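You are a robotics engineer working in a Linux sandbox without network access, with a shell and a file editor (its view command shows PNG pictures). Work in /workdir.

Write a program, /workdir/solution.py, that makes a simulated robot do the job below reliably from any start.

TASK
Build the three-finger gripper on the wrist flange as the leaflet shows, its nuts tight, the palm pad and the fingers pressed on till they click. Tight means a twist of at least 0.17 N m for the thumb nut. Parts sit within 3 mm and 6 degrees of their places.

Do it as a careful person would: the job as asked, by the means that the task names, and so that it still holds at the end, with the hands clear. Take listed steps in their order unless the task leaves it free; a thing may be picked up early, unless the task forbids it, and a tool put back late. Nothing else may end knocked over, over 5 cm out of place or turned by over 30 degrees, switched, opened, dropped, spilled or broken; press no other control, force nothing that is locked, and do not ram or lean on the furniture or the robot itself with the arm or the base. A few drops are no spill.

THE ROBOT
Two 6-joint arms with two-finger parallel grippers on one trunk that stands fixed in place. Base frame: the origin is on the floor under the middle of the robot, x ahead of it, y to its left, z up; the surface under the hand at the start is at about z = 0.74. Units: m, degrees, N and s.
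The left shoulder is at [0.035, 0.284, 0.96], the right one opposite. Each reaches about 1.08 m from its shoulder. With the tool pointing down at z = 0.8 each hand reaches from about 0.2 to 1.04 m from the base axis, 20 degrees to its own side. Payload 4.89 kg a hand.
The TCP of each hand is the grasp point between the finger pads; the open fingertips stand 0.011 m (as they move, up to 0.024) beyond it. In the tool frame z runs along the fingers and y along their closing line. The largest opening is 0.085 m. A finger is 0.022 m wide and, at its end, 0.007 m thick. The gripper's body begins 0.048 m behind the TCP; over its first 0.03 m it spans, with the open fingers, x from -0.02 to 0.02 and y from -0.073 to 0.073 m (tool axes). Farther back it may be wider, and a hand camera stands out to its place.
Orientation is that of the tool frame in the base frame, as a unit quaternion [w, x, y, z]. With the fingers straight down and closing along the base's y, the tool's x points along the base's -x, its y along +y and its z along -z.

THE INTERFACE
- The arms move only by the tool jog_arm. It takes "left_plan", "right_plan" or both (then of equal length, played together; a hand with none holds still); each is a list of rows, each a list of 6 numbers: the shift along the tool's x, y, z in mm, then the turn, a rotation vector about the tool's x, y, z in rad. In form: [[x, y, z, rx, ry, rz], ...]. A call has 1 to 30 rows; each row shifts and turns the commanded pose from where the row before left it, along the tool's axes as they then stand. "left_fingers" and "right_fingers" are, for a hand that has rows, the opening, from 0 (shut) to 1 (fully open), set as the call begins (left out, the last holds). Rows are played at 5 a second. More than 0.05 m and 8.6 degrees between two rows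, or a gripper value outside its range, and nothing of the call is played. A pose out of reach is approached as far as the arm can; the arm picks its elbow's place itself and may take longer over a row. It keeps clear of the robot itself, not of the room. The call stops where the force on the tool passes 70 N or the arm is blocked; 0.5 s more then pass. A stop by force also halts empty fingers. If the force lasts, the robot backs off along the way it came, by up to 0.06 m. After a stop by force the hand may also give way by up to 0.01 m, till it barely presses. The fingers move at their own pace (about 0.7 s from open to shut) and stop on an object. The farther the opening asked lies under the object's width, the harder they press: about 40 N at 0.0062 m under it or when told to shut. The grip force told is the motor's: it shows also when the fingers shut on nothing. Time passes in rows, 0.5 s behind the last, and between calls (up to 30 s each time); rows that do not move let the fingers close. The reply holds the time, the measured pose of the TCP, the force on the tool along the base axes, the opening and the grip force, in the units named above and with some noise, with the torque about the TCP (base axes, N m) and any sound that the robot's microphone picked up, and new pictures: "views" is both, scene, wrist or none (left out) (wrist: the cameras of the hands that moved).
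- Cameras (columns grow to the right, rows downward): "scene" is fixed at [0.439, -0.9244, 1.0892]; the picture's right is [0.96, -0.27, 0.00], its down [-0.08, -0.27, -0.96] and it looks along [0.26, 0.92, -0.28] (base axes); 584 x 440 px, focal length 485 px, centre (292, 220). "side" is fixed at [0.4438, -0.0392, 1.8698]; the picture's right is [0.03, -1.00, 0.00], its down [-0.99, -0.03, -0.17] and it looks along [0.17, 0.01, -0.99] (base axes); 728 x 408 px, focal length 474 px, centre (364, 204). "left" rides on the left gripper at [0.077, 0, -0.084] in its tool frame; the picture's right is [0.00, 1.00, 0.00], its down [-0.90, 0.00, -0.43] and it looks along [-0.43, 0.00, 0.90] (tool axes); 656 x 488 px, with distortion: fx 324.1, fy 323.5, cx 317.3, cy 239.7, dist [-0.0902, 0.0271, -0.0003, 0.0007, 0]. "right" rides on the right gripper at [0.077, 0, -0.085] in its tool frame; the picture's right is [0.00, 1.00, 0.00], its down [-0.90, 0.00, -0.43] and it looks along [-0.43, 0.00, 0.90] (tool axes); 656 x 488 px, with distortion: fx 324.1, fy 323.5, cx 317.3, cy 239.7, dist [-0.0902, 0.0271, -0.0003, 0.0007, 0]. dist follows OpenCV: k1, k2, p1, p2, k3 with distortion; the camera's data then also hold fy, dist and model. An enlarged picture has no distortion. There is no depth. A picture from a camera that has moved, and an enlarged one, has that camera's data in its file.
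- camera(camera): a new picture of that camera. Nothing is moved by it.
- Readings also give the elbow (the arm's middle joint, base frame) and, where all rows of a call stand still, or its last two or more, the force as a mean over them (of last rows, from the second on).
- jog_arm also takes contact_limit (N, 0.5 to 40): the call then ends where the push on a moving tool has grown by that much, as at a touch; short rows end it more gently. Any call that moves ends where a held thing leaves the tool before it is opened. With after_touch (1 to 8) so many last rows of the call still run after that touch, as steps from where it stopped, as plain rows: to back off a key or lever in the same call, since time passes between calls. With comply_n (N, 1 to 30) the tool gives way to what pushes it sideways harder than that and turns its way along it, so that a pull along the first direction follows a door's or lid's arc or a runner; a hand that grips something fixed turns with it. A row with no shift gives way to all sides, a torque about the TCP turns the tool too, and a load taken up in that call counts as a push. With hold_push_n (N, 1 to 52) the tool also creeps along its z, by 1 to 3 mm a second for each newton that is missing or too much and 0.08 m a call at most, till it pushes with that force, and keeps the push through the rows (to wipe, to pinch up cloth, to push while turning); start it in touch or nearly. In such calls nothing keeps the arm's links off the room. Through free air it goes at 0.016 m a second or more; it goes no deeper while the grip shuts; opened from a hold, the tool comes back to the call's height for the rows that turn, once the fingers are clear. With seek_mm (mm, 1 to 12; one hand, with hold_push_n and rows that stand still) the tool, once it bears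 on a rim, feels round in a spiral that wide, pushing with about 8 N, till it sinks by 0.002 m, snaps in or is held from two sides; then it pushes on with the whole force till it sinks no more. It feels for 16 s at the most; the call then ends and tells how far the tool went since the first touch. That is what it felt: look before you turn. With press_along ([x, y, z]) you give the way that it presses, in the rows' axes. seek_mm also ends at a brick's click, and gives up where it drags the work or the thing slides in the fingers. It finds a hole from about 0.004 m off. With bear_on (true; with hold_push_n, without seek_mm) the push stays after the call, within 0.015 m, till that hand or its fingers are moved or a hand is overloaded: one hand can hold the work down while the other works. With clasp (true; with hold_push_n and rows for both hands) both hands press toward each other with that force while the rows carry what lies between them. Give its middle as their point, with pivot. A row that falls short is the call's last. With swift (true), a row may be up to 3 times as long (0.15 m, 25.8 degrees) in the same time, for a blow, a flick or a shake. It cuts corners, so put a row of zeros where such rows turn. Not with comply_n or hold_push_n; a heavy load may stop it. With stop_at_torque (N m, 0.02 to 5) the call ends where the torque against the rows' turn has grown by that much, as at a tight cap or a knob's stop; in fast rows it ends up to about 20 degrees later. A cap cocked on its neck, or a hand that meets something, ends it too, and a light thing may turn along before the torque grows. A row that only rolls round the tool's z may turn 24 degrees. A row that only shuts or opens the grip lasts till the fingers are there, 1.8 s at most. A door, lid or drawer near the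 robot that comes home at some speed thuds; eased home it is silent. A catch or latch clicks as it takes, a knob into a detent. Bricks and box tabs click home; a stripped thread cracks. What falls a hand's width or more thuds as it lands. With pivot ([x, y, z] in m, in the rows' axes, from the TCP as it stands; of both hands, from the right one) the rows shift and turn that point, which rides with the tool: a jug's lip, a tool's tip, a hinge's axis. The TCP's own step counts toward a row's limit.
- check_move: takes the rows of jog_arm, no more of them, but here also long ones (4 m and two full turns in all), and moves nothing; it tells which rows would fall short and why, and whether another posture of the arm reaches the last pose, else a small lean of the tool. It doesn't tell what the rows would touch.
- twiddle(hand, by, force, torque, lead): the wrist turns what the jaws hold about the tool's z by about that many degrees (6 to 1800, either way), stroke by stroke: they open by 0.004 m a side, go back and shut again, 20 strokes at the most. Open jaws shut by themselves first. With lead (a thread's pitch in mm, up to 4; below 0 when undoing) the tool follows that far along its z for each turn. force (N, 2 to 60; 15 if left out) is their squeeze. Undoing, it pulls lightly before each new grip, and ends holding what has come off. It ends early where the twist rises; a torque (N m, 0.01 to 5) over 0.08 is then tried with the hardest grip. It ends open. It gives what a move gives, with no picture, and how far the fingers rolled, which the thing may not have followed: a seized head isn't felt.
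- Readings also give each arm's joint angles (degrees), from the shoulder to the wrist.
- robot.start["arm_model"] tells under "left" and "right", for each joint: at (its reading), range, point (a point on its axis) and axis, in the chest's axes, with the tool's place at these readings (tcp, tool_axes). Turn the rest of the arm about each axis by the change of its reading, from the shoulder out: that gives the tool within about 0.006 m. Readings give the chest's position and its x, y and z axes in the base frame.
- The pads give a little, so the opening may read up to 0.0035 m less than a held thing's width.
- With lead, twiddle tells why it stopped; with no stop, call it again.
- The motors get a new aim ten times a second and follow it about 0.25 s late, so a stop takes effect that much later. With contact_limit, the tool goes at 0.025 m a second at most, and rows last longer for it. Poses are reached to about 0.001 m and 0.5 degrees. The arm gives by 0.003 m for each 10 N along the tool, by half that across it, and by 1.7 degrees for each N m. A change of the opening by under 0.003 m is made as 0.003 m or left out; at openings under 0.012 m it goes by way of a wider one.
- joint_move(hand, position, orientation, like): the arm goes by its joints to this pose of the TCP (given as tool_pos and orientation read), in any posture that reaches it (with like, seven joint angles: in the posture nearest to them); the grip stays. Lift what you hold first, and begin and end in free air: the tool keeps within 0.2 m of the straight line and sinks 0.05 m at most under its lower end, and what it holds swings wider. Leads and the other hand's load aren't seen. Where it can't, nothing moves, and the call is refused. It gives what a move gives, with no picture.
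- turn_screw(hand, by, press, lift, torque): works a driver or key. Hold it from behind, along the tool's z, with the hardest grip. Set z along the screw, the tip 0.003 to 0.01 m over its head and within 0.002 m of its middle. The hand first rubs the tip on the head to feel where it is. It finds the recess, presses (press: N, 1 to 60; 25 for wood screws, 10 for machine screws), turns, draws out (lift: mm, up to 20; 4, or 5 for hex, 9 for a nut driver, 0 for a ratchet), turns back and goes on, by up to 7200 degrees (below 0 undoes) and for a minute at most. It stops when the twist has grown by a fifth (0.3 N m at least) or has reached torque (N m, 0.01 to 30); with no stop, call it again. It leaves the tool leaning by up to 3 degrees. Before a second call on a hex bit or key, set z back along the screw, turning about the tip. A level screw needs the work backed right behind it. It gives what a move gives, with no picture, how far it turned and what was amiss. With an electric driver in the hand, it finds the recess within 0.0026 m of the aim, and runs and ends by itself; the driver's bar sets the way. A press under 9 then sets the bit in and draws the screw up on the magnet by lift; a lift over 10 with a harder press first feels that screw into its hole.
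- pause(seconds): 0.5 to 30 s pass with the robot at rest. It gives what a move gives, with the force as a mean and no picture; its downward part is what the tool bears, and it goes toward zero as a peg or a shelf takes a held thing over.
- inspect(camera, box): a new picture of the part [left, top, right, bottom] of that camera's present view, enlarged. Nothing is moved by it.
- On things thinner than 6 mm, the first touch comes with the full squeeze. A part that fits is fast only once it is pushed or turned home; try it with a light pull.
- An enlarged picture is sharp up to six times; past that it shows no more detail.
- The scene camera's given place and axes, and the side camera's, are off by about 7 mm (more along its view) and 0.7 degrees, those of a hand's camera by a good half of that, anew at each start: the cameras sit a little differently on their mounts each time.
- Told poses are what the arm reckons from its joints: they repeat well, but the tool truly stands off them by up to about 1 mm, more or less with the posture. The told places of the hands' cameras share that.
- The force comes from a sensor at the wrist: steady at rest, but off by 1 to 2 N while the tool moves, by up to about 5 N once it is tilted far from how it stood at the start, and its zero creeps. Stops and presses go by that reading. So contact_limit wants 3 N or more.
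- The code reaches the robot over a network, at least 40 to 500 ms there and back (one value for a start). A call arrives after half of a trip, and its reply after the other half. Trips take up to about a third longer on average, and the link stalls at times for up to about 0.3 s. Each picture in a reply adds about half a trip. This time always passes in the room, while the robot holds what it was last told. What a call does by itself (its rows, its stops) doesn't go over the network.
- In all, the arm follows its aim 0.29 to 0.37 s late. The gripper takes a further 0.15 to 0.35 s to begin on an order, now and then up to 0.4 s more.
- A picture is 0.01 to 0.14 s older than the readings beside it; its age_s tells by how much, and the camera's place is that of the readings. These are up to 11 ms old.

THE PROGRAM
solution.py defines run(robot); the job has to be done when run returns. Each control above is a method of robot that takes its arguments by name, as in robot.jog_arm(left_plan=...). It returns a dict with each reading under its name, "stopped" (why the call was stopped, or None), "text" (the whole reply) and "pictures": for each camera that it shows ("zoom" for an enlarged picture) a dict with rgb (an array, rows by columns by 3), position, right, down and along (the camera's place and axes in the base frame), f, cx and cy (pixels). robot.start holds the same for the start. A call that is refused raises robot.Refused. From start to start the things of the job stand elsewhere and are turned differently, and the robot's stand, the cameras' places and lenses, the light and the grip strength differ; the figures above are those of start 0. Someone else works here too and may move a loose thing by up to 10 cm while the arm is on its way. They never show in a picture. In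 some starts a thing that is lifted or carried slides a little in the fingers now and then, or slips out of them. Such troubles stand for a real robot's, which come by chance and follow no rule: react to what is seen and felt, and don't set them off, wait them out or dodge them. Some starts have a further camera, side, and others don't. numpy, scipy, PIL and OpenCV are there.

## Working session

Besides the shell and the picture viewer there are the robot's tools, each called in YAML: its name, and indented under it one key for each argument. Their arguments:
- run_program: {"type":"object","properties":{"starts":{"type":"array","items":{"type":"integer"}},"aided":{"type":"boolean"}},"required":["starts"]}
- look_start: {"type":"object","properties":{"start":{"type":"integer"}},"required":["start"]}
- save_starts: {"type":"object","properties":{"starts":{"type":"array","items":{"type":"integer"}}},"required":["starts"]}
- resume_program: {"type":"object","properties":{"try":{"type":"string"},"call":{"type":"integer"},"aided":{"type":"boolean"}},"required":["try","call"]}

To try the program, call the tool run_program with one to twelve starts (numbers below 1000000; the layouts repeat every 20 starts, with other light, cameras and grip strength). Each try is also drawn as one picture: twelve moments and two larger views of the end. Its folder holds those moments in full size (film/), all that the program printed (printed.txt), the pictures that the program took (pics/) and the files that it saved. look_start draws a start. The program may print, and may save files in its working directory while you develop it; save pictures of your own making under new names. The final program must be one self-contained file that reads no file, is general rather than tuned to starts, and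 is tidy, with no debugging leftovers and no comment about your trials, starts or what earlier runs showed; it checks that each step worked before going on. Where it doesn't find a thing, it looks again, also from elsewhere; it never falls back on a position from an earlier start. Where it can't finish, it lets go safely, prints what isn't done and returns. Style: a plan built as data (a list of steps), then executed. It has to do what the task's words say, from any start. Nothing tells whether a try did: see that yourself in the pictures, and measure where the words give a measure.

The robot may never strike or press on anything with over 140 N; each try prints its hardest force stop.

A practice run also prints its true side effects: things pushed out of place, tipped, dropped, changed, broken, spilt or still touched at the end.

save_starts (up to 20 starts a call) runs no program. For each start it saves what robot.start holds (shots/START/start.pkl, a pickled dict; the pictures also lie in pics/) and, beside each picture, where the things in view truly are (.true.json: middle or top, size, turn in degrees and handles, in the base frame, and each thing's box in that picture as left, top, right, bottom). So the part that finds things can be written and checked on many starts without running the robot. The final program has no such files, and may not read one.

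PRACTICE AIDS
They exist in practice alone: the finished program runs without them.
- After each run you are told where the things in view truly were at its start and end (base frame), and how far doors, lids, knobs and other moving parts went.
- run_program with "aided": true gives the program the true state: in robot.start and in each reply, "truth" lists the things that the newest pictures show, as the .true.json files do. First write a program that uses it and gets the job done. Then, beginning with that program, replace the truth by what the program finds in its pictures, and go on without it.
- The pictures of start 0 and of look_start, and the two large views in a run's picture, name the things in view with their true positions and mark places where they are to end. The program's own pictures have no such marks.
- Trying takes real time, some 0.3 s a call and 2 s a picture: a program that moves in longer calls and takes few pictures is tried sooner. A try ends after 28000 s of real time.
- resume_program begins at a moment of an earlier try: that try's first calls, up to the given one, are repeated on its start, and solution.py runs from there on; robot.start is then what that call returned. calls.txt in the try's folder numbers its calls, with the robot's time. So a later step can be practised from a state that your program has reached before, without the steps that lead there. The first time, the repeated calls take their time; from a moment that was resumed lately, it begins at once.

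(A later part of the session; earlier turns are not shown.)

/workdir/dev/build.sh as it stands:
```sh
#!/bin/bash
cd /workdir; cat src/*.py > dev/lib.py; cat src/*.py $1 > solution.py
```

run_program:
  starts: [40,41,43,44,46,47,49,53,54,56]

```text
start 40: the program ran to its end; ended at 1936 s after 720 calls; force stops 0; side effects: none; picture: runs/024_start40/film.png
truly, at the start (base frame, m): servo motor middle [0.76, 0.278, 0.761], turned -52.0 degrees; spacer sleeve middle [0.648, 0.219, 0.754], turned 179.0 degrees; spacer sleeve middle [0.572, 0.144, 0.754], turned -96.0 degrees; spacer sleeve middle [0.666, 0.262, 0.754], turned 46.0 degrees; guide plate middle [0.773, 0.147, 0.752], turned -172.0 degrees; cam disc middle [0.717, 0.365, 0.749], turned 161.0 degrees; finger slider middle [0.565, -0.4, 0.756], turned 123.0 degrees; finger slider middle [0.964, -0.329, 0.756], turned 94.0 degrees; finger slider middle [0.955, -0.219, 0.756], turned -96.0 degrees; cover plate middle [0.819, -0.183, 0.751], turned -13.0 degrees; thumb nut middle [0.846, -0.045, 0.749], turned -114.0 degrees; thumb nut middle [0.75, -0.381, 0.749], turned 15.0 degrees; thumb nut middle [0.553, -0.161, 0.749], turned -168.0 degrees; palm pad middle [0.84, -0.314, 0.748], turned -80.0 degrees; gripper finger middle [0.6, -0.011, 0.75], turned 98.0 degrees; gripper finger middle [0.619, -0.104, 0.753], turned -82.0 degrees
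truly, at the end (base frame, m): servo motor middle [0.737, -0.01, 0.781], turned -90.0 degrees; spacer sleeve middle [0.749, 0.031, 0.774], turned -138.0 degrees; spacer sleeve middle [0.677, -0.01, 0.774], turned -99.0 degrees; spacer sleeve middle [0.749, -0.052, 0.774], turned -32.0 degrees; guide plate middle [0.726, -0.01, 0.801], turned 150.0 degrees; cam disc middle [0.726, -0.011, 0.803], turned 148.0 degrees; finger slider middle [0.765, -0.011, 0.814], turned -90.0 degrees; finger slider middle [0.707, -0.044, 0.814], turned 150.0 degrees; finger slider middle [0.707, 0.022, 0.814], turned 30.0 degrees; cover plate middle [0.725, -0.01, 0.824], turned 30.0 degrees; thumb nut middle [0.749, -0.052, 0.828], turned -140.0 degrees; thumb nut middle [0.677, -0.01, 0.828], turned -4.0 degrees; thumb nut middle [0.749, 0.032, 0.828], turned -140.0 degrees; palm pad middle [0.725, -0.01, 0.833], turned -178.0 degrees; gripper finger middle [0.705, 0.025, 0.86], turned 30.0 degrees; gripper finger middle [0.767, -0.011, 0.86], turned -89.0 degrees
guide: it slipped out of the jaws
guide: it slipped out of the jaws
cam: it slipped out of the jaws
slider: it slipped out of the jaws
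pad: it slipped out of the jaws
pad: it slipped out of the jaws
finger: it slipped out of the jaws
finger: it slipped out of the jaws
The gripper is built.
real 2979 s cpu 519 rss 333

start 41: the program ran to its end; ended at 2113 s after 823 calls; force stops 1, the hardest at 70 N; side effects: none; picture: runs/024_start41/film.png
truly, at the start (base frame, m): servo motor middle [0.574, 0.161, 0.761], turned -123.0 degrees; spacer sleeve middle [0.507, 0.191, 0.754], turned -107.0 degrees; spacer sleeve middle [0.795, 0.201, 0.754], turned -72.0 degrees; spacer sleeve middle [0.514, -0.038, 0.754], turned -59.0 degrees; guide plate middle [0.687, 0.136, 0.752], turned 171.0 degrees; cam disc middle [0.709, 0.32, 0.749], turned 2.0 degrees; finger slider middle [0.77, 0.019, 0.757], turned -159.0 degrees; finger slider middle [0.693, -0.341, 0.756], turned 18.0 degrees; finger slider middle [0.744, -0.078, 0.761], turned 65.0 degrees; cover plate middle [0.746, -0.209, 0.751], turned -98.0 degrees; thumb nut middle [0.562, -0.413, 0.749], turned -21.0 degrees; thumb nut middle [0.758, -0.372, 0.749], turned 131.0 degrees; thumb nut middle [0.59, -0.088, 0.749], turned -134.0 degrees; palm pad middle [0.952, -0.3, 0.748], turned -41.0 degrees; gripper finger middle [0.527, -0.175, 0.75], turned 57.0 degrees; gripper finger middle [0.513, -0.309, 0.755], turned 180.0 degrees
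truly, at the end (base frame, m): servo motor middle [0.687, -0.01, 0.781], turned -90.0 degrees; spacer sleeve middle [0.699, 0.032, 0.774], turned -163.0 degrees; spacer sleeve middle [0.7, -0.052, 0.774], turned -143.0 degrees; spacer sleeve middle [0.627, -0.01, 0.774], turned -57.0 degrees; guide plate middle [0.675, -0.01, 0.801], turned 150.0 degrees; cam disc middle [0.675, -0.01, 0.803], turned -92.0 degrees; finger slider middle [0.656, -0.043, 0.814], turned 150.0 degrees; finger slider middle [0.714, -0.01, 0.814], turned -91.0 degrees; finger slider middle [0.656, 0.024, 0.814], turned 30.0 degrees; cover plate middle [0.674, -0.01, 0.824], turned -90.0 degrees; thumb nut middle [0.699, -0.052, 0.828], turned -33.0 degrees; thumb nut middle [0.627, -0.01, 0.828], turned -19.0 degrees; thumb nut middle [0.699, 0.032, 0.828], turned -11.0 degrees; palm pad middle [0.674, -0.01, 0.833], turned -95.0 degrees; gripper finger middle [0.717, -0.011, 0.86], turned -91.0 degrees; gripper finger middle [0.654, -0.046, 0.86], turned 150.0 degrees
slider: it slipped out of the jaws
cover: the jaws did not close on it
nut: it slipped out of the jaws
nut: it slipped out of the jaws
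nut: the jaws did not close on it
nut: the jaws did not close on it
nut: the jaws did not close on it
nut: the jaws did not close on it
nut: the jaws did not close on it
pad: it slipped out of the jaws
finger: it slipped out of the jaws
finger: the left arm does not reach its pose
finger: the right arm does not reach its pose
finger: the left arm was stopped
finger: the hand met something on its way to it
The gripper is built.
real 2817 s cpu 349 rss 331

start 43: the program ran to its end; ended at 855 s after 230 calls; force stops 0; side effects: none; picture: runs/024_start43/film.png
truly, at the start (base frame, m): servo motor middle [0.518, 0.225, 0.761], turned 135.0 degrees; spacer sleeve middle [0.417, 0.085, 0.754], turned 48.0 degrees; spacer sleeve middle [0.736, 0.183, 0.754], turned 178.0 degrees; spacer sleeve middle [0.453, 0.125, 0.754], turned 9.0 degrees; guide plate middle [0.657, 0.325, 0.752], turned 42.0 degrees; cam disc middle [0.45, 0.329, 0.749], turned 128.0 degrees; finger slider middle [0.682, -0.237, 0.756], turned -28.0 degrees; finger slider middle [0.428, 0.014, 0.756], turned 45.0 degrees; finger slider middle [0.5, 0.043, 0.756], turned -108.0 degrees; cover plate middle [0.711, -0.046, 0.751], turned -91.0 degrees; thumb nut middle [0.785, -0.17, 0.749], turned -147.0 degrees; thumb nut middle [0.436, -0.065, 0.749], turned -179.0 degrees; thumb nut middle [0.447, -0.178, 0.749], turned 29.0 degrees; palm pad middle [0.723, -0.166, 0.748], turned -35.0 degrees; gripper finger middle [0.558, -0.315, 0.75], turned -105.0 degrees; gripper finger middle [0.577, -0.005, 0.75], turned 149.0 degrees
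truly, at the end (base frame, m): servo motor middle [0.637, 0.09, 0.781], turned -90.0 degrees; spacer sleeve middle [0.649, 0.132, 0.774], turned 44.0 degrees; spacer sleeve middle [0.576, 0.09, 0.774], turned 174.0 degrees; spacer sleeve middle [0.626, 0.059, 0.774], turned -39.0 degrees; guide plate middle [0.657, 0.325, 0.752], turned 42.0 degrees; cam disc middle [0.45, 0.329, 0.749], turned 128.0 degrees; finger slider middle [0.682, -0.237, 0.756], turned -28.0 degrees; finger slider middle [0.428, 0.014, 0.756], turned 45.0 degrees; finger slider middle [0.5, 0.043, 0.756], turned -108.0 degrees; cover plate middle [0.711, -0.046, 0.751], turned -91.0 degrees; thumb nut middle [0.785, -0.17, 0.749], turned -147.0 degrees; thumb nut middle [0.436, -0.065, 0.749], turned -179.0 degrees; thumb nut middle [0.447, -0.178, 0.749], turned 29.0 degrees; palm pad middle [0.723, -0.166, 0.748], turned -35.0 degrees; gripper finger middle [0.558, -0.315, 0.75], turned -105.0 degrees; gripper finger middle [0.541, 0.44, 0.78], turned 30.0 degrees
sleeve: it slipped out of the jaws
sleeve: it slipped out of the jaws
sleeve: the jaws did not close on it
sleeve: it is no longer where it was
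sleeve: there is no way to take it
sleeve: there is no way to take it
sleeve: there is no way to take it
sleeve: there is no way to take it
sleeve: there is no way to take it
sleeve: there is no way to take it
sleeve: there is no way to take it
sleeve: there is no way to take it
sleeve: there is no way to take it
sleeve: there is no way to take it
Stopped: the sleeve could not be built in. Not built in: sleeve, guide, cam, slider, slider, slider, cover, nut, nut, nut, pad, finger, finger, finger.
real 1737 s cpu 481 rss 332

start 44: the program ran to its end; ended at 1703 s after 740 calls; force stops 0; side effects: gr nut0 on the floor; picture: runs/024_start44/film.png
truly, at the start (base frame, m): servo motor middle [0.503, 0.295, 0.761], turned 66.0 degrees; spacer sleeve middle [0.425, 0.08, 0.754], turned -98.0 degrees; spacer sleeve middle [0.415, 0.017, 0.754], turned -25.0 degrees; spacer sleeve middle [0.61, 0.338, 0.754], turned 75.0 degrees; guide plate middle [0.571, 0.029, 0.752], turned 102.0 degrees; cam disc middle [0.473, 0.189, 0.749], turned -82.0 degrees; finger slider middle [0.723, -0.108, 0.756], turned 97.0 degrees; finger slider middle [0.4, -0.105, 0.756], turned 135.0 degrees; finger slider middle [0.36, -0.417, 0.756], turned -5.0 degrees; cover plate middle [0.666, -0.297, 0.751], turned -104.0 degrees; thumb nut middle [0.712, -0.409, 0.749], turned 82.0 degrees; thumb nut middle [0.598, -0.418, 0.749], turned -33.0 degrees; thumb nut middle [0.424, -0.496, 0.749], turned 89.0 degrees; palm pad middle [0.693, -0.169, 0.748], turned 84.0 degrees; gripper finger middle [0.48, -0.107, 0.755], turned 131.0 degrees; gripper finger middle [0.412, -0.38, 0.75], turned -54.0 degrees
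truly, at the end (base frame, m): servo motor middle [0.587, -0.11, 0.781], turned -90.0 degrees; spacer sleeve middle [0.6, -0.152, 0.774], turned -137.0 degrees; spacer sleeve middle [0.527, -0.11, 0.774], turned -26.0 degrees; spacer sleeve middle [0.599, -0.069, 0.774], turned 4.0 degrees; guide plate middle [0.575, -0.11, 0.801], turned 150.0 degrees; cam disc middle [0.576, -0.11, 0.803], turned -90.0 degrees; finger slider middle [0.557, -0.142, 0.814], turned 151.0 degrees; finger slider middle [0.614, -0.111, 0.814], turned -90.0 degrees; finger slider middle [0.556, -0.077, 0.814], turned 30.0 degrees; cover plate middle [0.575, -0.11, 0.824], turned -90.0 degrees; thumb nut middle [0.319, -1.189, 0.012], turned 107.0 degrees; thumb nut middle [0.599, -0.152, 0.828], turned -54.0 degrees; thumb nut middle [0.527, -0.11, 0.828], turned 75.0 degrees; palm pad middle [0.693, -0.169, 0.748], turned 84.0 degrees; gripper finger middle [0.629, 0.194, 0.75], turned 119.0 degrees; gripper finger middle [0.412, -0.38, 0.75], turned -54.0 degrees
servo: it slipped out of the jaws
servo: it slipped out of the jaws
servo: it slipped out of the jaws
sleeve: it slipped out of the jaws
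nut: it slipped out of the jaws
nut: it slipped out of the jaws
Stopped: a nut is nowhere to be seen. Not built in: nut, pad, finger, finger, finger.
real 2602 s cpu 406 rss 387

start 46: the program ran to its end; ended at 2101 s after 802 calls; force stops 0; side effects: none; picture: runs/024_start46/film.png
truly, at the start (base frame, m): servo motor middle [0.535, 0.129, 0.761], turned -158.0 degrees; spacer sleeve middle [0.607, 0.257, 0.754], turned 29.0 degrees; spacer sleeve middle [0.56, 0.338, 0.754], turned -78.0 degrees; spacer sleeve middle [0.542, 0.285, 0.754], turned 46.0 degrees; guide plate middle [0.716, 0.135, 0.752], turned -180.0 degrees; cam disc middle [0.789, 0.37, 0.749], turned 12.0 degrees; finger slider middle [0.52, 0.087, 0.75], turned 118.0 degrees; finger slider middle [0.433, -0.193, 0.756], turned 75.0 degrees; finger slider middle [0.834, -0.351, 0.756], turned -115.0 degrees; cover plate middle [0.684, -0.198, 0.751], turned 179.0 degrees; thumb nut middle [0.665, -0.42, 0.749], turned -142.0 degrees; thumb nut middle [0.43, -0.344, 0.749], turned 71.0 degrees; thumb nut middle [0.9, -0.301, 0.749], turned -89.0 degrees; palm pad middle [0.75, -0.35, 0.748], turned -35.0 degrees; gripper finger middle [0.653, -0.349, 0.75], turned -150.0 degrees; gripper finger middle [0.814, -0.231, 0.75], turned -12.0 degrees
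truly, at the end (base frame, m): servo motor middle [0.637, -0.01, 0.781], turned -91.0 degrees; spacer sleeve middle [0.649, 0.032, 0.774], turned -58.0 degrees; spacer sleeve middle [0.649, -0.051, 0.774], turned -137.0 degrees; spacer sleeve middle [0.577, -0.01, 0.774], turned -16.0 degrees; guide plate middle [0.625, -0.01, 0.801], turned 150.0 degrees; cam disc middle [0.625, -0.01, 0.803], turned 26.0 degrees; finger slider middle [0.606, -0.044, 0.814], turned 150.0 degrees; finger slider middle [0.606, 0.024, 0.814], turned 30.0 degrees; finger slider middle [0.664, -0.01, 0.814], turned -90.0 degrees; cover plate middle [0.625, -0.009, 0.824], turned 150.0 degrees; thumb nut middle [0.577, -0.01, 0.828], turned -104.0 degrees; thumb nut middle [0.649, 0.032, 0.828], turned 42.0 degrees; thumb nut middle [0.649, -0.051, 0.828], turned -152.0 degrees; palm pad middle [0.625, -0.009, 0.833], turned -33.0 degrees; gripper finger middle [0.667, -0.01, 0.86], turned -90.0 degrees; gripper finger middle [0.605, 0.026, 0.86], turned 30.0 degrees
sleeve: it slipped out of the jaws
sleeve: it is no longer where it was
sleeve: it slipped out of the jaws
cam: it slipped out of the jaws
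cam: it slipped out of the jaws
slider: it slipped out of the jaws
nut: it slipped out of the jaws
finger: it slipped out of the jaws
finger: it slipped out of the jaws
The gripper is built.
real 2939 s cpu 377 rss 336

start 47: the program ran to its end; ended at 588 s after 276 calls; force stops 0; side effects: none; picture: runs/024_start47/film.png
truly, at the start (base frame, m): servo motor middle [0.582, 0.227, 0.761], turned 3.0 degrees; spacer sleeve middle [0.629, 0.347, 0.754], turned 41.0 degrees; spacer sleeve middle [0.651, 0.259, 0.754], turned -63.0 degrees; spacer sleeve middle [0.702, 0.315, 0.754], turned -120.0 degrees; guide plate middle [0.845, 0.237, 0.752], turned 3.0 degrees; cam disc middle [0.748, 0.393, 0.749], turned -130.0 degrees; finger slider middle [0.64, 0.194, 0.756], turned 39.0 degrees; finger slider middle [0.57, 0.109, 0.756], turned -140.0 degrees; finger slider middle [0.643, -0.332, 0.756], turned -64.0 degrees; cover plate middle [0.788, -0.157, 0.751], turned -89.0 degrees; thumb nut middle [0.539, -0.085, 0.749], turned 132.0 degrees; thumb nut middle [0.967, -0.255, 0.749], turned 170.0 degrees; thumb nut middle [0.813, -0.282, 0.749], turned 22.0 degrees; palm pad middle [0.545, -0.213, 0.748], turned -122.0 degrees; gripper finger middle [0.585, -0.022, 0.75], turned -163.0 degrees; gripper finger middle [0.891, -0.328, 0.75], turned 89.0 degrees
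truly, at the end (base frame, m): servo motor middle [0.737, 0.04, 0.781], turned -90.0 degrees; spacer sleeve middle [0.749, 0.082, 0.774], turned 92.0 degrees; spacer sleeve middle [0.676, 0.04, 0.774], turned -46.0 degrees; spacer sleeve middle [0.749, -0.002, 0.774], turned 164.0 degrees; guide plate middle [0.718, 0.061, 0.815], turned 31.0 degrees; cam disc middle [0.748, 0.393, 0.749], turned -130.0 degrees; finger slider middle [0.64, 0.194, 0.756], turned 39.0 degrees; finger slider middle [0.57, 0.109, 0.756], turned -140.0 degrees; finger slider middle [0.643, -0.332, 0.756], turned -64.0 degrees; cover plate middle [0.788, -0.157, 0.751], turned -89.0 degrees; thumb nut middle [0.539, -0.085, 0.749], turned 132.0 degrees; thumb nut middle [0.967, -0.255, 0.749], turned 170.0 degrees; thumb nut middle [0.813, -0.282, 0.749], turned 22.0 degrees; palm pad middle [0.545, -0.213, 0.748], turned -122.0 degrees; gripper finger middle [0.585, -0.022, 0.75], turned -163.0 degrees; gripper finger middle [0.891, -0.328, 0.75], turned 89.0 degrees
servo: the left arm was stopped
guide: it slipped out of the jaws
Stopped: a guide is nowhere to be seen. Not built in: guide, cam, slider, slider, slider, cover, nut, nut, nut, pad, finger, finger, finger.
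real 1186 s cpu 223 rss 362

start 49: the program ran to its end; ended at 2106 s after 778 calls; force stops 0; side effects: none; picture: runs/024_start49/film.png
truly, at the start (base frame, m): servo motor middle [0.967, 0.406, 0.761], turned -39.0 degrees; spacer sleeve middle [0.617, 0.001, 0.754], turned -8.0 degrees; spacer sleeve middle [0.587, 0.454, 0.754], turned -38.0 degrees; spacer sleeve middle [0.53, 0.24, 0.754], turned 60.0 degrees; guide plate middle [0.699, 0.238, 0.752], turned -166.0 degrees; cam disc middle [0.672, 0.405, 0.749], turned -51.0 degrees; finger slider middle [0.561, 0.059, 0.756], turned -15.0 degrees; finger slider middle [0.581, 0.12, 0.756], turned 148.0 degrees; finger slider middle [0.965, -0.202, 0.756], turned 79.0 degrees; cover plate middle [0.811, -0.106, 0.751], turned -110.0 degrees; thumb nut middle [0.691, -0.281, 0.749], turned -64.0 degrees; thumb nut middle [0.818, -0.307, 0.749], turned 51.0 degrees; thumb nut middle [0.786, -0.258, 0.749], turned -144.0 degrees; palm pad middle [0.539, -0.265, 0.748], turned 170.0 degrees; gripper finger middle [0.914, -0.292, 0.75], turned -47.0 degrees; gripper finger middle [0.845, 0.137, 0.75], turned -72.0 degrees
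truly, at the end (base frame, m): servo motor middle [0.737, 0.09, 0.781], turned -90.0 degrees; spacer sleeve middle [0.749, 0.048, 0.774], turned -112.0 degrees; spacer sleeve middle [0.749, 0.131, 0.774], turned 5.0 degrees; spacer sleeve middle [0.678, 0.09, 0.774], turned 52.0 degrees; guide plate middle [0.726, 0.09, 0.801], turned 150.0 degrees; cam disc middle [0.726, 0.089, 0.803], turned -90.0 degrees; finger slider middle [0.708, 0.122, 0.814], turned 30.0 degrees; finger slider middle [0.764, 0.09, 0.814], turned -90.0 degrees; finger slider middle [0.707, 0.057, 0.814], turned 150.0 degrees; cover plate middle [0.725, 0.091, 0.824], turned -90.0 degrees; thumb nut middle [0.749, 0.048, 0.828], turned -78.0 degrees; thumb nut middle [0.677, 0.09, 0.828], turned 37.0 degrees; thumb nut middle [0.749, 0.132, 0.828], turned -141.0 degrees; palm pad middle [0.725, 0.091, 0.833], turned -131.0 degrees; gripper finger middle [0.707, 0.124, 0.86], turned 30.0 degrees; gripper finger middle [0.767, 0.09, 0.86], turned -90.0 degrees
sleeve: it slipped out of the jaws
sleeve: it slipped out of the jaws
slider: it slipped out of the jaws
slider: it slipped out of the jaws
nut: it slipped out of the jaws
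finger: it slipped out of the jaws
finger: it slipped out of the jaws
The gripper is built.
real 3043 s cpu 416 rss 330

start 53: the program ran to its end; ended at 2007 s after 702 calls; force stops 0; side effects: none; picture: runs/024_start53/film.png
truly, at the start (base frame, m): servo motor middle [0.842, 0.054, 0.761], turned -13.0 degrees; spacer sleeve middle [0.637, 0.019, 0.754], turned -2.0 degrees; spacer sleeve middle [0.639, 0.258, 0.754], turned 91.0 degrees; spacer sleeve middle [0.626, 0.137, 0.754], turned -151.0 degrees; guide plate middle [0.627, 0.389, 0.752], turned 107.0 degrees; cam disc middle [0.721, 0.183, 0.749], turned -163.0 degrees; finger slider middle [0.822, -0.033, 0.756], turned 50.0 degrees; finger slider middle [0.558, -0.069, 0.756], turned -102.0 degrees; finger slider middle [0.672, -0.038, 0.761], turned 38.0 degrees; cover plate middle [0.808, -0.165, 0.751], turned -92.0 degrees; thumb nut middle [0.919, -0.211, 0.749], turned 90.0 degrees; thumb nut middle [0.875, -0.271, 0.749], turned 60.0 degrees; thumb nut middle [0.608, -0.051, 0.749], turned -33.0 degrees; palm pad middle [0.552, -0.341, 0.748], turned 66.0 degrees; gripper finger middle [0.68, -0.354, 0.75], turned -9.0 degrees; gripper finger middle [0.793, -0.334, 0.75], turned 137.0 degrees
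truly, at the end (base frame, m): servo motor middle [0.737, 0.04, 0.781], turned -90.0 degrees; spacer sleeve middle [0.677, 0.041, 0.774], turned -25.0 degrees; spacer sleeve middle [0.749, -0.001, 0.774], turned 28.0 degrees; spacer sleeve middle [0.749, 0.081, 0.774], turned -17.0 degrees; guide plate middle [0.726, 0.04, 0.801], turned 150.0 degrees; cam disc middle [0.726, 0.04, 0.803], turned 149.0 degrees; finger slider middle [0.707, 0.073, 0.814], turned 30.0 degrees; finger slider middle [0.707, 0.007, 0.814], turned 151.0 degrees; finger slider middle [0.764, 0.039, 0.814], turned -90.0 degrees; cover plate middle [0.725, 0.04, 0.824], turned -90.0 degrees; thumb nut middle [0.677, 0.04, 0.828], turned 55.0 degrees; thumb nut middle [0.749, 0.082, 0.828], turned 103.0 degrees; thumb nut middle [0.749, -0.002, 0.828], turned -58.0 degrees; palm pad middle [0.725, 0.04, 0.833], turned 102.0 degrees; gripper finger middle [0.767, 0.039, 0.86], turned -90.0 degrees; gripper finger middle [0.705, 0.005, 0.86], turned 151.0 degrees
sleeve: it slipped out of the jaws
slider: it slipped out of the jaws
slider: it is no longer where it was
nut: it slipped out of the jaws
nut: it slipped out of the jaws
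finger: it slipped out of the jaws
finger: the left arm was stopped
The gripper is built.
real 2961 s cpu 395 rss 331

start 54: the program ran to its end; ended at 1560 s after 542 calls; force stops 0; side effects: none; picture: runs/024_start54/film.png
truly, at the start (base frame, m): servo motor middle [0.606, 0.111, 0.761], turned -100.0 degrees; spacer sleeve middle [0.671, 0.174, 0.754], turned -24.0 degrees; spacer sleeve middle [0.732, 0.089, 0.754], turned 121.0 degrees; spacer sleeve middle [0.732, 0.297, 0.754], turned -38.0 degrees; guide plate middle [0.856, 0.135, 0.752], turned -8.0 degrees; cam disc middle [0.922, 0.301, 0.749], turned 69.0 degrees; finger slider middle [0.681, -0.447, 0.756], turned -167.0 degrees; finger slider middle [0.587, 0.046, 0.756], turned -167.0 degrees; finger slider middle [0.867, -0.106, 0.76], turned 75.0 degrees; cover plate middle [0.839, -0.205, 0.751], turned -96.0 degrees; thumb nut middle [0.58, -0.066, 0.749], turned -56.0 degrees; thumb nut middle [1.046, -0.377, 0.749], turned -152.0 degrees; thumb nut middle [0.838, 0.026, 0.749], turned 153.0 degrees; palm pad middle [1.034, -0.284, 0.748], turned -164.0 degrees; gripper finger middle [0.594, -0.366, 0.75], turned 107.0 degrees; gripper finger middle [0.68, -0.104, 0.755], turned 155.0 degrees
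truly, at the end (base frame, m): servo motor middle [0.787, -0.06, 0.781], turned -90.0 degrees; spacer sleeve middle [0.799, -0.102, 0.774], turned 155.0 degrees; spacer sleeve middle [0.727, -0.061, 0.774], turned 126.0 degrees; spacer sleeve middle [0.799, -0.018, 0.774], turned -95.0 degrees; guide plate middle [0.775, -0.061, 0.801], turned 30.0 degrees; cam disc middle [0.775, -0.06, 0.803], turned 31.0 degrees; finger slider middle [0.813, -0.06, 0.814], turned -90.0 degrees; finger slider middle [0.756, -0.093, 0.814], turned 149.0 degrees; finger slider middle [0.756, -0.028, 0.814], turned 30.0 degrees; cover plate middle [0.775, -0.06, 0.824], turned -90.0 degrees; thumb nut middle [0.799, -0.018, 0.828], turned -80.0 degrees; thumb nut middle [0.727, -0.086, 0.769], turned -165.0 degrees; thumb nut middle [0.727, -0.06, 0.828], turned 137.0 degrees; palm pad middle [1.034, -0.284, 0.748], turned -164.0 degrees; gripper finger middle [0.594, -0.366, 0.75], turned 107.0 degrees; gripper finger middle [0.604, 0.08, 0.753], turned -120.0 degrees
servo: it slipped out of the jaws
servo: it slipped out of the jaws
sleeve: it slipped out of the jaws
slider: it slipped out of the jaws
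slider: it slipped out of the jaws
nut: it slipped out of the jaws
nut: it slipped out of the jaws
nut: there is no way to take it
nut: there is no way to take it
nut: there is no way to take it
nut: there is no way to take it
nut: there is no way to take it
nut: there is no way to take it
nut: there is no way to take it
nut: there is no way to take it
Stopped: the nut could not be built in. Not built in: nut, pad, finger, finger, finger.
real 2661 s cpu 506 rss 331

start 56: the program ran to its end; ended at 3142 s after 1160 calls; force stops 0; side effects: none; picture: runs/024_start56/film.png
truly, at the start (base frame, m): servo motor middle [0.706, 0.218, 0.761], turned 39.0 degrees; spacer sleeve middle [0.654, 0.101, 0.754], turned 173.0 degrees; spacer sleeve middle [0.613, 0.275, 0.754], turned 67.0 degrees; spacer sleeve middle [0.609, 0.371, 0.754], turned 4.0 degrees; guide plate middle [0.821, 0.219, 0.752], turned -15.0 degrees; cam disc middle [0.948, 0.405, 0.749], turned -41.0 degrees; finger slider middle [0.592, -0.035, 0.756], turned 90.0 degrees; finger slider middle [0.583, -0.12, 0.756], turned 142.0 degrees; finger slider middle [0.661, -0.337, 0.756], turned 23.0 degrees; cover plate middle [0.898, -0.152, 0.751], turned -104.0 degrees; thumb nut middle [0.998, -0.34, 0.749], turned 128.0 degrees; thumb nut middle [0.723, -0.341, 0.749], turned -6.0 degrees; thumb nut middle [0.854, -0.258, 0.749], turned 171.0 degrees; palm pad middle [0.872, -0.346, 0.748], turned 40.0 degrees; gripper finger middle [0.901, -0.013, 0.75], turned -78.0 degrees; gripper finger middle [0.701, 0.012, 0.758], turned 86.0 degrees
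truly, at the end (base frame, m): servo motor middle [0.787, 0.04, 0.781], turned -90.0 degrees; spacer sleeve middle [0.799, -0.001, 0.774], turned 11.0 degrees; spacer sleeve middle [0.799, 0.082, 0.774], turned 19.0 degrees; spacer sleeve middle [0.727, 0.039, 0.774], turned -22.0 degrees; guide plate middle [0.775, 0.04, 0.801], turned 30.0 degrees; cam disc middle [0.775, 0.039, 0.803], turned -88.0 degrees; finger slider middle [0.757, 0.007, 0.814], turned 150.0 degrees; finger slider middle [0.756, 0.072, 0.814], turned 28.0 degrees; finger slider middle [0.813, 0.04, 0.814], turned -90.0 degrees; cover plate middle [0.775, 0.04, 0.824], turned -90.0 degrees; thumb nut middle [0.799, 0.082, 0.828], turned 74.0 degrees; thumb nut middle [0.727, 0.04, 0.828], turned -19.0 degrees; thumb nut middle [0.799, -0.002, 0.828], turned 150.0 degrees; palm pad middle [0.775, 0.04, 0.833], turned 72.0 degrees; gripper finger middle [0.816, 0.04, 0.86], turned -90.0 degrees; gripper finger middle [0.755, 0.074, 0.86], turned 28.0 degrees
sleeve: it slipped out of the jaws
sleeve: it slipped out of the jaws
sleeve: it is no longer where it was
sleeve: it slipped out of the jaws at its seat
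sleeve: the left arm does not reach its pose
sleeve: the left arm was stopped
sleeve: the left arm was stopped
sleeve: the left arm was stopped
sleeve: there is no way to take it
sleeve: there is no way to take it
guide: it slipped out of the jaws
nut: it slipped out of the jaws
nut: it slipped out of the jaws
nut: it slipped out of the jaws
pad: it slipped out of the jaws
pad: it slipped out of the jaws
finger: the left arm was stopped
finger: it slipped out of the jaws
finger: the left arm was stopped
finger: it slipped out of the jaws
The gripper is built.
real 3908 s cpu 806 rss 382
```

```bash
cd /workdir
F='s/free-flat.*//; s/the commanded pose now.*//'; echo == 41; grep -B9 -A1 -E "does not reach|was stopped|met something" runs/024_start41/log.txt | sed "$F" | cut -c1-190 | head -60
```

```text
== 41
[629]    at grasp 0.1 -0.2 0.3 -0.1 0.1 0.3 gap 0.0179 [ 0.44 -0.06 -0.15] 23.1
[630]    INJECT finger row 0 of 17 [0.515 0.136 0.841]
[632] finger: it slipped out of the jaws
[632]    searching {'finger': 1} search_changes [0.5446 0.1145 0.8458] cpu 264
[639]    found finger [([0.536, 0.104, 0.754], 0.66), ([0.515, 0.13, 0.796], 0.38)]
[639]    kept s117
[641]    sight finger 0.76 flat 0.77 moved 0.2 0.0 -0.4 -0.1 1.8 1.3 
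[641] finger: left builds=False tilt 41/45 w 18 at [0.536 0.104 0.752] up 0.07 t 1778.4
[643]    sight finger 0.87 flat 0.85 moved 0.0 -0.2 0.2 -0.3 0.0 0.0 
[646] finger: the left arm does not reach its pose
[646] finger: right builds=False tilt 41/45 w 18 at [0.536 0.104 0.752] up 0.07 t 1718.3
[650]    sight finger 0.86 flat 0.86 moved -0.0 0.1 -0.2 0.1 -0.0 -0.0 
[653] finger: the right arm does not reach its pose
[653] finger: left builds=False tilt 41/45 w 18 at [0.536 0.104 0.752] up 0.07 t 1791.4
[657]    sight finger 0.88 flat 0.85 moved -0.0 0.2 -0.1 -0.1 0.0 0.0 
[659] finger: the left arm was stopped
[659] finger: right builds=False tilt 41/45 w 18 at [0.536 0.105 0.752] up 0.07 t 1805.6
[663]    sight finger 0.86 flat 0.85 moved 0.0 -0.3 -0.1 0.1 -0.0 -0.0 
[667]    met 0.6 -0.1 -38.9 -0.3 -1.3 -0.3 [-4.1  0.7 -3.2]
[668] finger: the hand met something on its way to it
[668] finger: right builds=False tilt 47/45 w 21 at [ 0.853 -0.306  0.75 ] up -0.03 t 1828.0
```

```bash
cd /workdir; F='s/free-flat.*//; s/the commanded pose now.*//'; echo == 41; sed -n '/INJECT nut/,/pad: /p' runs/024_start41/log.txt | grep -vE "stack|base|lowered|pushed|twiddled|built|kept" | sed "$F" | cut -c1-150 | head -70
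```

```text
== 41
[358]    INJECT nut row 7 of 13 [ 0.651 -0.021  0.884]
[360] nut: it slipped out of the jaws
[360]    searching {'nut': 1} search_flange [0.6875 0.0188 0.8833] cpu 160
[367]    found nut [([0.629, -0.036, 0.831], 0.74), ([0.628, -0.032, 0.812], 0.56)]
[369]    sight nut 0.90 flat 0.03 moved 0.4 2.5 0.2 -3.5 0.9 -1.4 
[369] nut: right builds=False tilt 44/45 w 23 at [ 0.628 -0.036  0.834] up 0.02 t 732.3
[371]    sight nut 0.81 flat 0.00 moved -0.3 -2.6 -0.4 1.9 -0.4 3.1 
[376]    at grasp -0.2 -0.9 0.2 -0.3 0.3 0.3 gap 0.0242 [ 1.34 -0.27  0.94] 22.9
[379]    load 0.73 0.73 -0.1 -0.1 -0.2 0.0 -0.5 0.2  0.0242
[381]    down 0.0 -0.2 -0.6 0.0 -0.3 -0.3 [-1.3 -0.4  3.8]
[384] nut: right builds=True tilt 0/0 w 23 at [ 0.515 -0.055  0.749] up 1.0 t 761.3
[386]    sight nut 0.82 flat 0.81 moved -0.2 -0.2 -0.0 0.0 0.0 -1.1 
[391]    at grasp -0.1 -0.5 0.4 -0.1 0.1 -0.0 gap 0.0242 [-0.09 -0.75 -0.03] 22.5
[394]    load 0.74 0.74 -0.5 -0.0 0.2 0.2 0.8 -0.3  0.0242
[405] nut: right builds=True tilt 6/0 w 23 at [ 0.757 -0.372  0.749] up 1.0 t 956.7
[407]    sight nut 0.83 flat 0.80 moved 1.4 0.1 -0.3 1.0 -5.5 4.1 
[412]    at grasp 0.3 -0.4 0.3 -0.4 -0.2 -0.1 gap 0.0242 [ 0.27 -0.71 -0.05] 23.4
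[414]    INJECT nut row 8 of 20 [ 0.733 -0.24   0.804]
[416] nut: it slipped out of the jaws
[416]    searching {'nut': 1} search_changes [ 0.7232 -0.1835  0.8029] cpu 188
[423]    found nut [([0.742, -0.248, 0.749], 0.79)]
[425]    sight nut 0.86 flat 0.80 moved -0.2 0.2 0.3 0.4 0.2 6.5 
[425] nut: right builds=True tilt 8/0 w 23 at [ 0.562 -0.414  0.749] up 0.99 t 990.4
[428]    sight nut 0.80 flat 0.79 moved 1.4 2.2 -0.2 6.9 -3.5 -0.6 
[428] nut: right builds=True tilt 0/0 w 23 at [ 0.563 -0.413  0.749] up 1.0 t 995.0
[430]    sight nut 0.82 flat 0.80 moved -0.2 0.0 -0.0 0.0 -0.0 2.8 
[435]    at grasp 0.2 -0.1 -0.0 -0.1 -0.3 -0.0 gap 0.0242 [-0.15 -0.81  0.2 ] 22.8
[438]    load 0.75 0.75 -0.4 -0.1 0.2 0.1 1.0 0.1  0.0242
[449] nut: right builds=False tilt 45/45 w 23 at [ 0.742 -0.248  0.749] up -1.0 t 1191.7
[451]    sight nut 0.81 flat 0.77 moved 0.1 3.4 -1.3 -0.8 -0.1 2.1 
[456]    at grasp 0.1 -0.4 -0.5 -0.0 -0.0 0.1 gap 0.0 [-2.57 -0.59 -2.28] 18.7
[459] nut: the jaws did not close on it
[459] nut: right builds=False tilt 44/45 w 23 at [ 0.741 -0.252  0.75 ] up -1.0 t 1212.1
[461]    sight nut 0.18 flat 0.19 moved 0.5 -4.4 1.2 0.8 0.1 1.3 
[461]    sight nut 0.86 flat 0.75 moved 0.4 -15.6 -2.7 -1.0 -0.2 -15.3 
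[461] nut: right builds=False tilt 43/45 w 23 at [ 0.745 -0.237  0.753] up -1.0 t 1219.6
[463]    sight nut 0.86 flat 0.80 moved -0.2 -0.5 0.2 0.3 0.3 -2.1 
[468]    at grasp 0.3 0.1 -0.0 -0.0 0.1 0.4 gap 0.0 [-1.94 -0.43 -2.19] 18.9
[471] nut: the jaws did not close on it
[471] nut: right builds=False tilt 44/45 w 23 at [ 0.745 -0.236  0.752] up -1.0 t 1235.8
[473]    sight nut 0.83 flat 0.78 moved 1.0 -17.8 1.5 0.4 -0.3 -6.0 
[473] nut: right builds=False tilt 44/45 w 23 at [ 0.751 -0.219  0.751] up -1.0 t 1243.5
[475]    sight nut 0.85 flat 0.76 moved 0.1 -1.0 0.1 0.0 -0.1 1.1 
[480]    at grasp -0.2 0.5 -0.4 -0.0 -0.1 0.0 gap 0.0 [-2.24 -0.96 -1.27] 13.3
[483] nut: the jaws did not close on it
[483] nut: right builds=False tilt 44/45 w 23 at [ 0.751 -0.218  0.75 ] up -1.0 t 1261.1
[485]    sight nut 0.21 flat 0.20 moved 1.7 -4.4 1.4 1.0 0.2 0.3 
[485]    sight nut 0.87 flat 0.81 moved 0.6 -15.6 -2.1 -0.2 0.3 -16.9 
[485] nut: right builds=False tilt 44/45 w 23 at [ 0.756 -0.204  0.752] up -1.0 t 1269.6
[487]    sight nut 0.86 flat 0.82 moved -0.1 -0.2 0.1 -0.4 0.2 -1.1 
[492]    at grasp 0.3 0.1 -1.4 -0.4 -0.1 0.0 gap 0.0 [-2.11 -0.86  0.22] 12.8
[495] nut: the jaws did not close on it
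[495] nut: right builds=False tilt 43/45 w 23 at [ 0.756 -0.203  0.752] up -1.0 t 1286.7
[497]    sight nut 0.83 flat 0.77 moved 1.8 -10.7 1.5 0.6 -0.3 -3.3 
[497] nut: right builds=False tilt 44/45 w 23 at [ 0.761 -0.193  0.75 ] up -1.0 t 1297.5
[499]    sight nut 0.82 flat 0.77 moved 0.2 -0.6 -0.1 0.2 -0.0 1.4 
[504]    at grasp -0.8 -0.4 -0.1 0.2 -0.1 0.0 gap 0.0 [-1.95 -0.36 -1.87] 18.9
[507] nut: the jaws did not close on it
[507] nut: right builds=False tilt 44/45 w 23 at [ 0.761 -0.193  0.75 ] up -1.0 t 1315.7
[509]    sight nut 0.58 flat 0.76 moved -1.2 -19.7 1.1 0.9 0.1 -7.0 
[509] nut: right builds=False tilt 45/45 w 23 at [ 0.765 -0.174  0.749] up -1.0 t 1322.1
[511]    sight nut 0.81 flat 0.78 moved -0.1 3.9 -1.1 -0.8 -0.1 1.8 
[516]    at grasp -0.3 0.5 0.6 -0.3 -0.1 -0.1 gap 0.023 [-2.05 -0.79 -1.16] 22.6
[519]    load 0.80 0.80 -0.7 0.1 1.9 0.1 0.1 -0.4  0.023
[521]    down 1.3 0.7 -1.6 -0.0 0.2 0.1 [ 1.1 -0.8 -0.2]
[524] nut: right builds=False tilt 45/45 w 23 at [ 0.74  -0.25   0.752] up 0.0 t 1351.2
[526]    sight nut 0.79 flat 0.71 moved -3.0 1.3 1.1 1.0 0.2 -2.1 
[531]    at grasp 0.2 0.2 0.2 -0.1 0.1 0.4 gap 0.0242 [-2.68 -0.84 -1.57] 22.6
[534]    load 0.89 0.94 -0.5 -0.0 2.8 -0.0 7.8 -0.1 SLID 0.0242
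[536]    down -0.2 -0.3 0.0 -0.1 0.0 -0.1 [-1.9 -0.2 -2.7]
```

```bash
cd /workdir; ls; wc -l src/*.py; ls runs | tail -30
```

```text
dev
pics
runs
shots
solution.py
src
start0
  125 src/a_geometry.py
  274 src/b_shapes.py
  420 src/c_vision.py
  179 src/d_arm.py
  334 src/e_bench.py
  196 src/f_grips.py
  315 src/g_work.py
   35 src/h_plan.py
 1878 total
020_start47
020_start48
020_start49
020_start50
020_start51
022_start39
022_start45
022_start48
022_start50
022_start52
022_start53
022_start54
022_start55
022_start56
022_start57
022_start58
022_start59
023_start40
023_start41
023_start43
024_start40
024_start41
024_start43
024_start44
024_start46
024_start47
024_start49
024_start53
024_start54
024_start56
```

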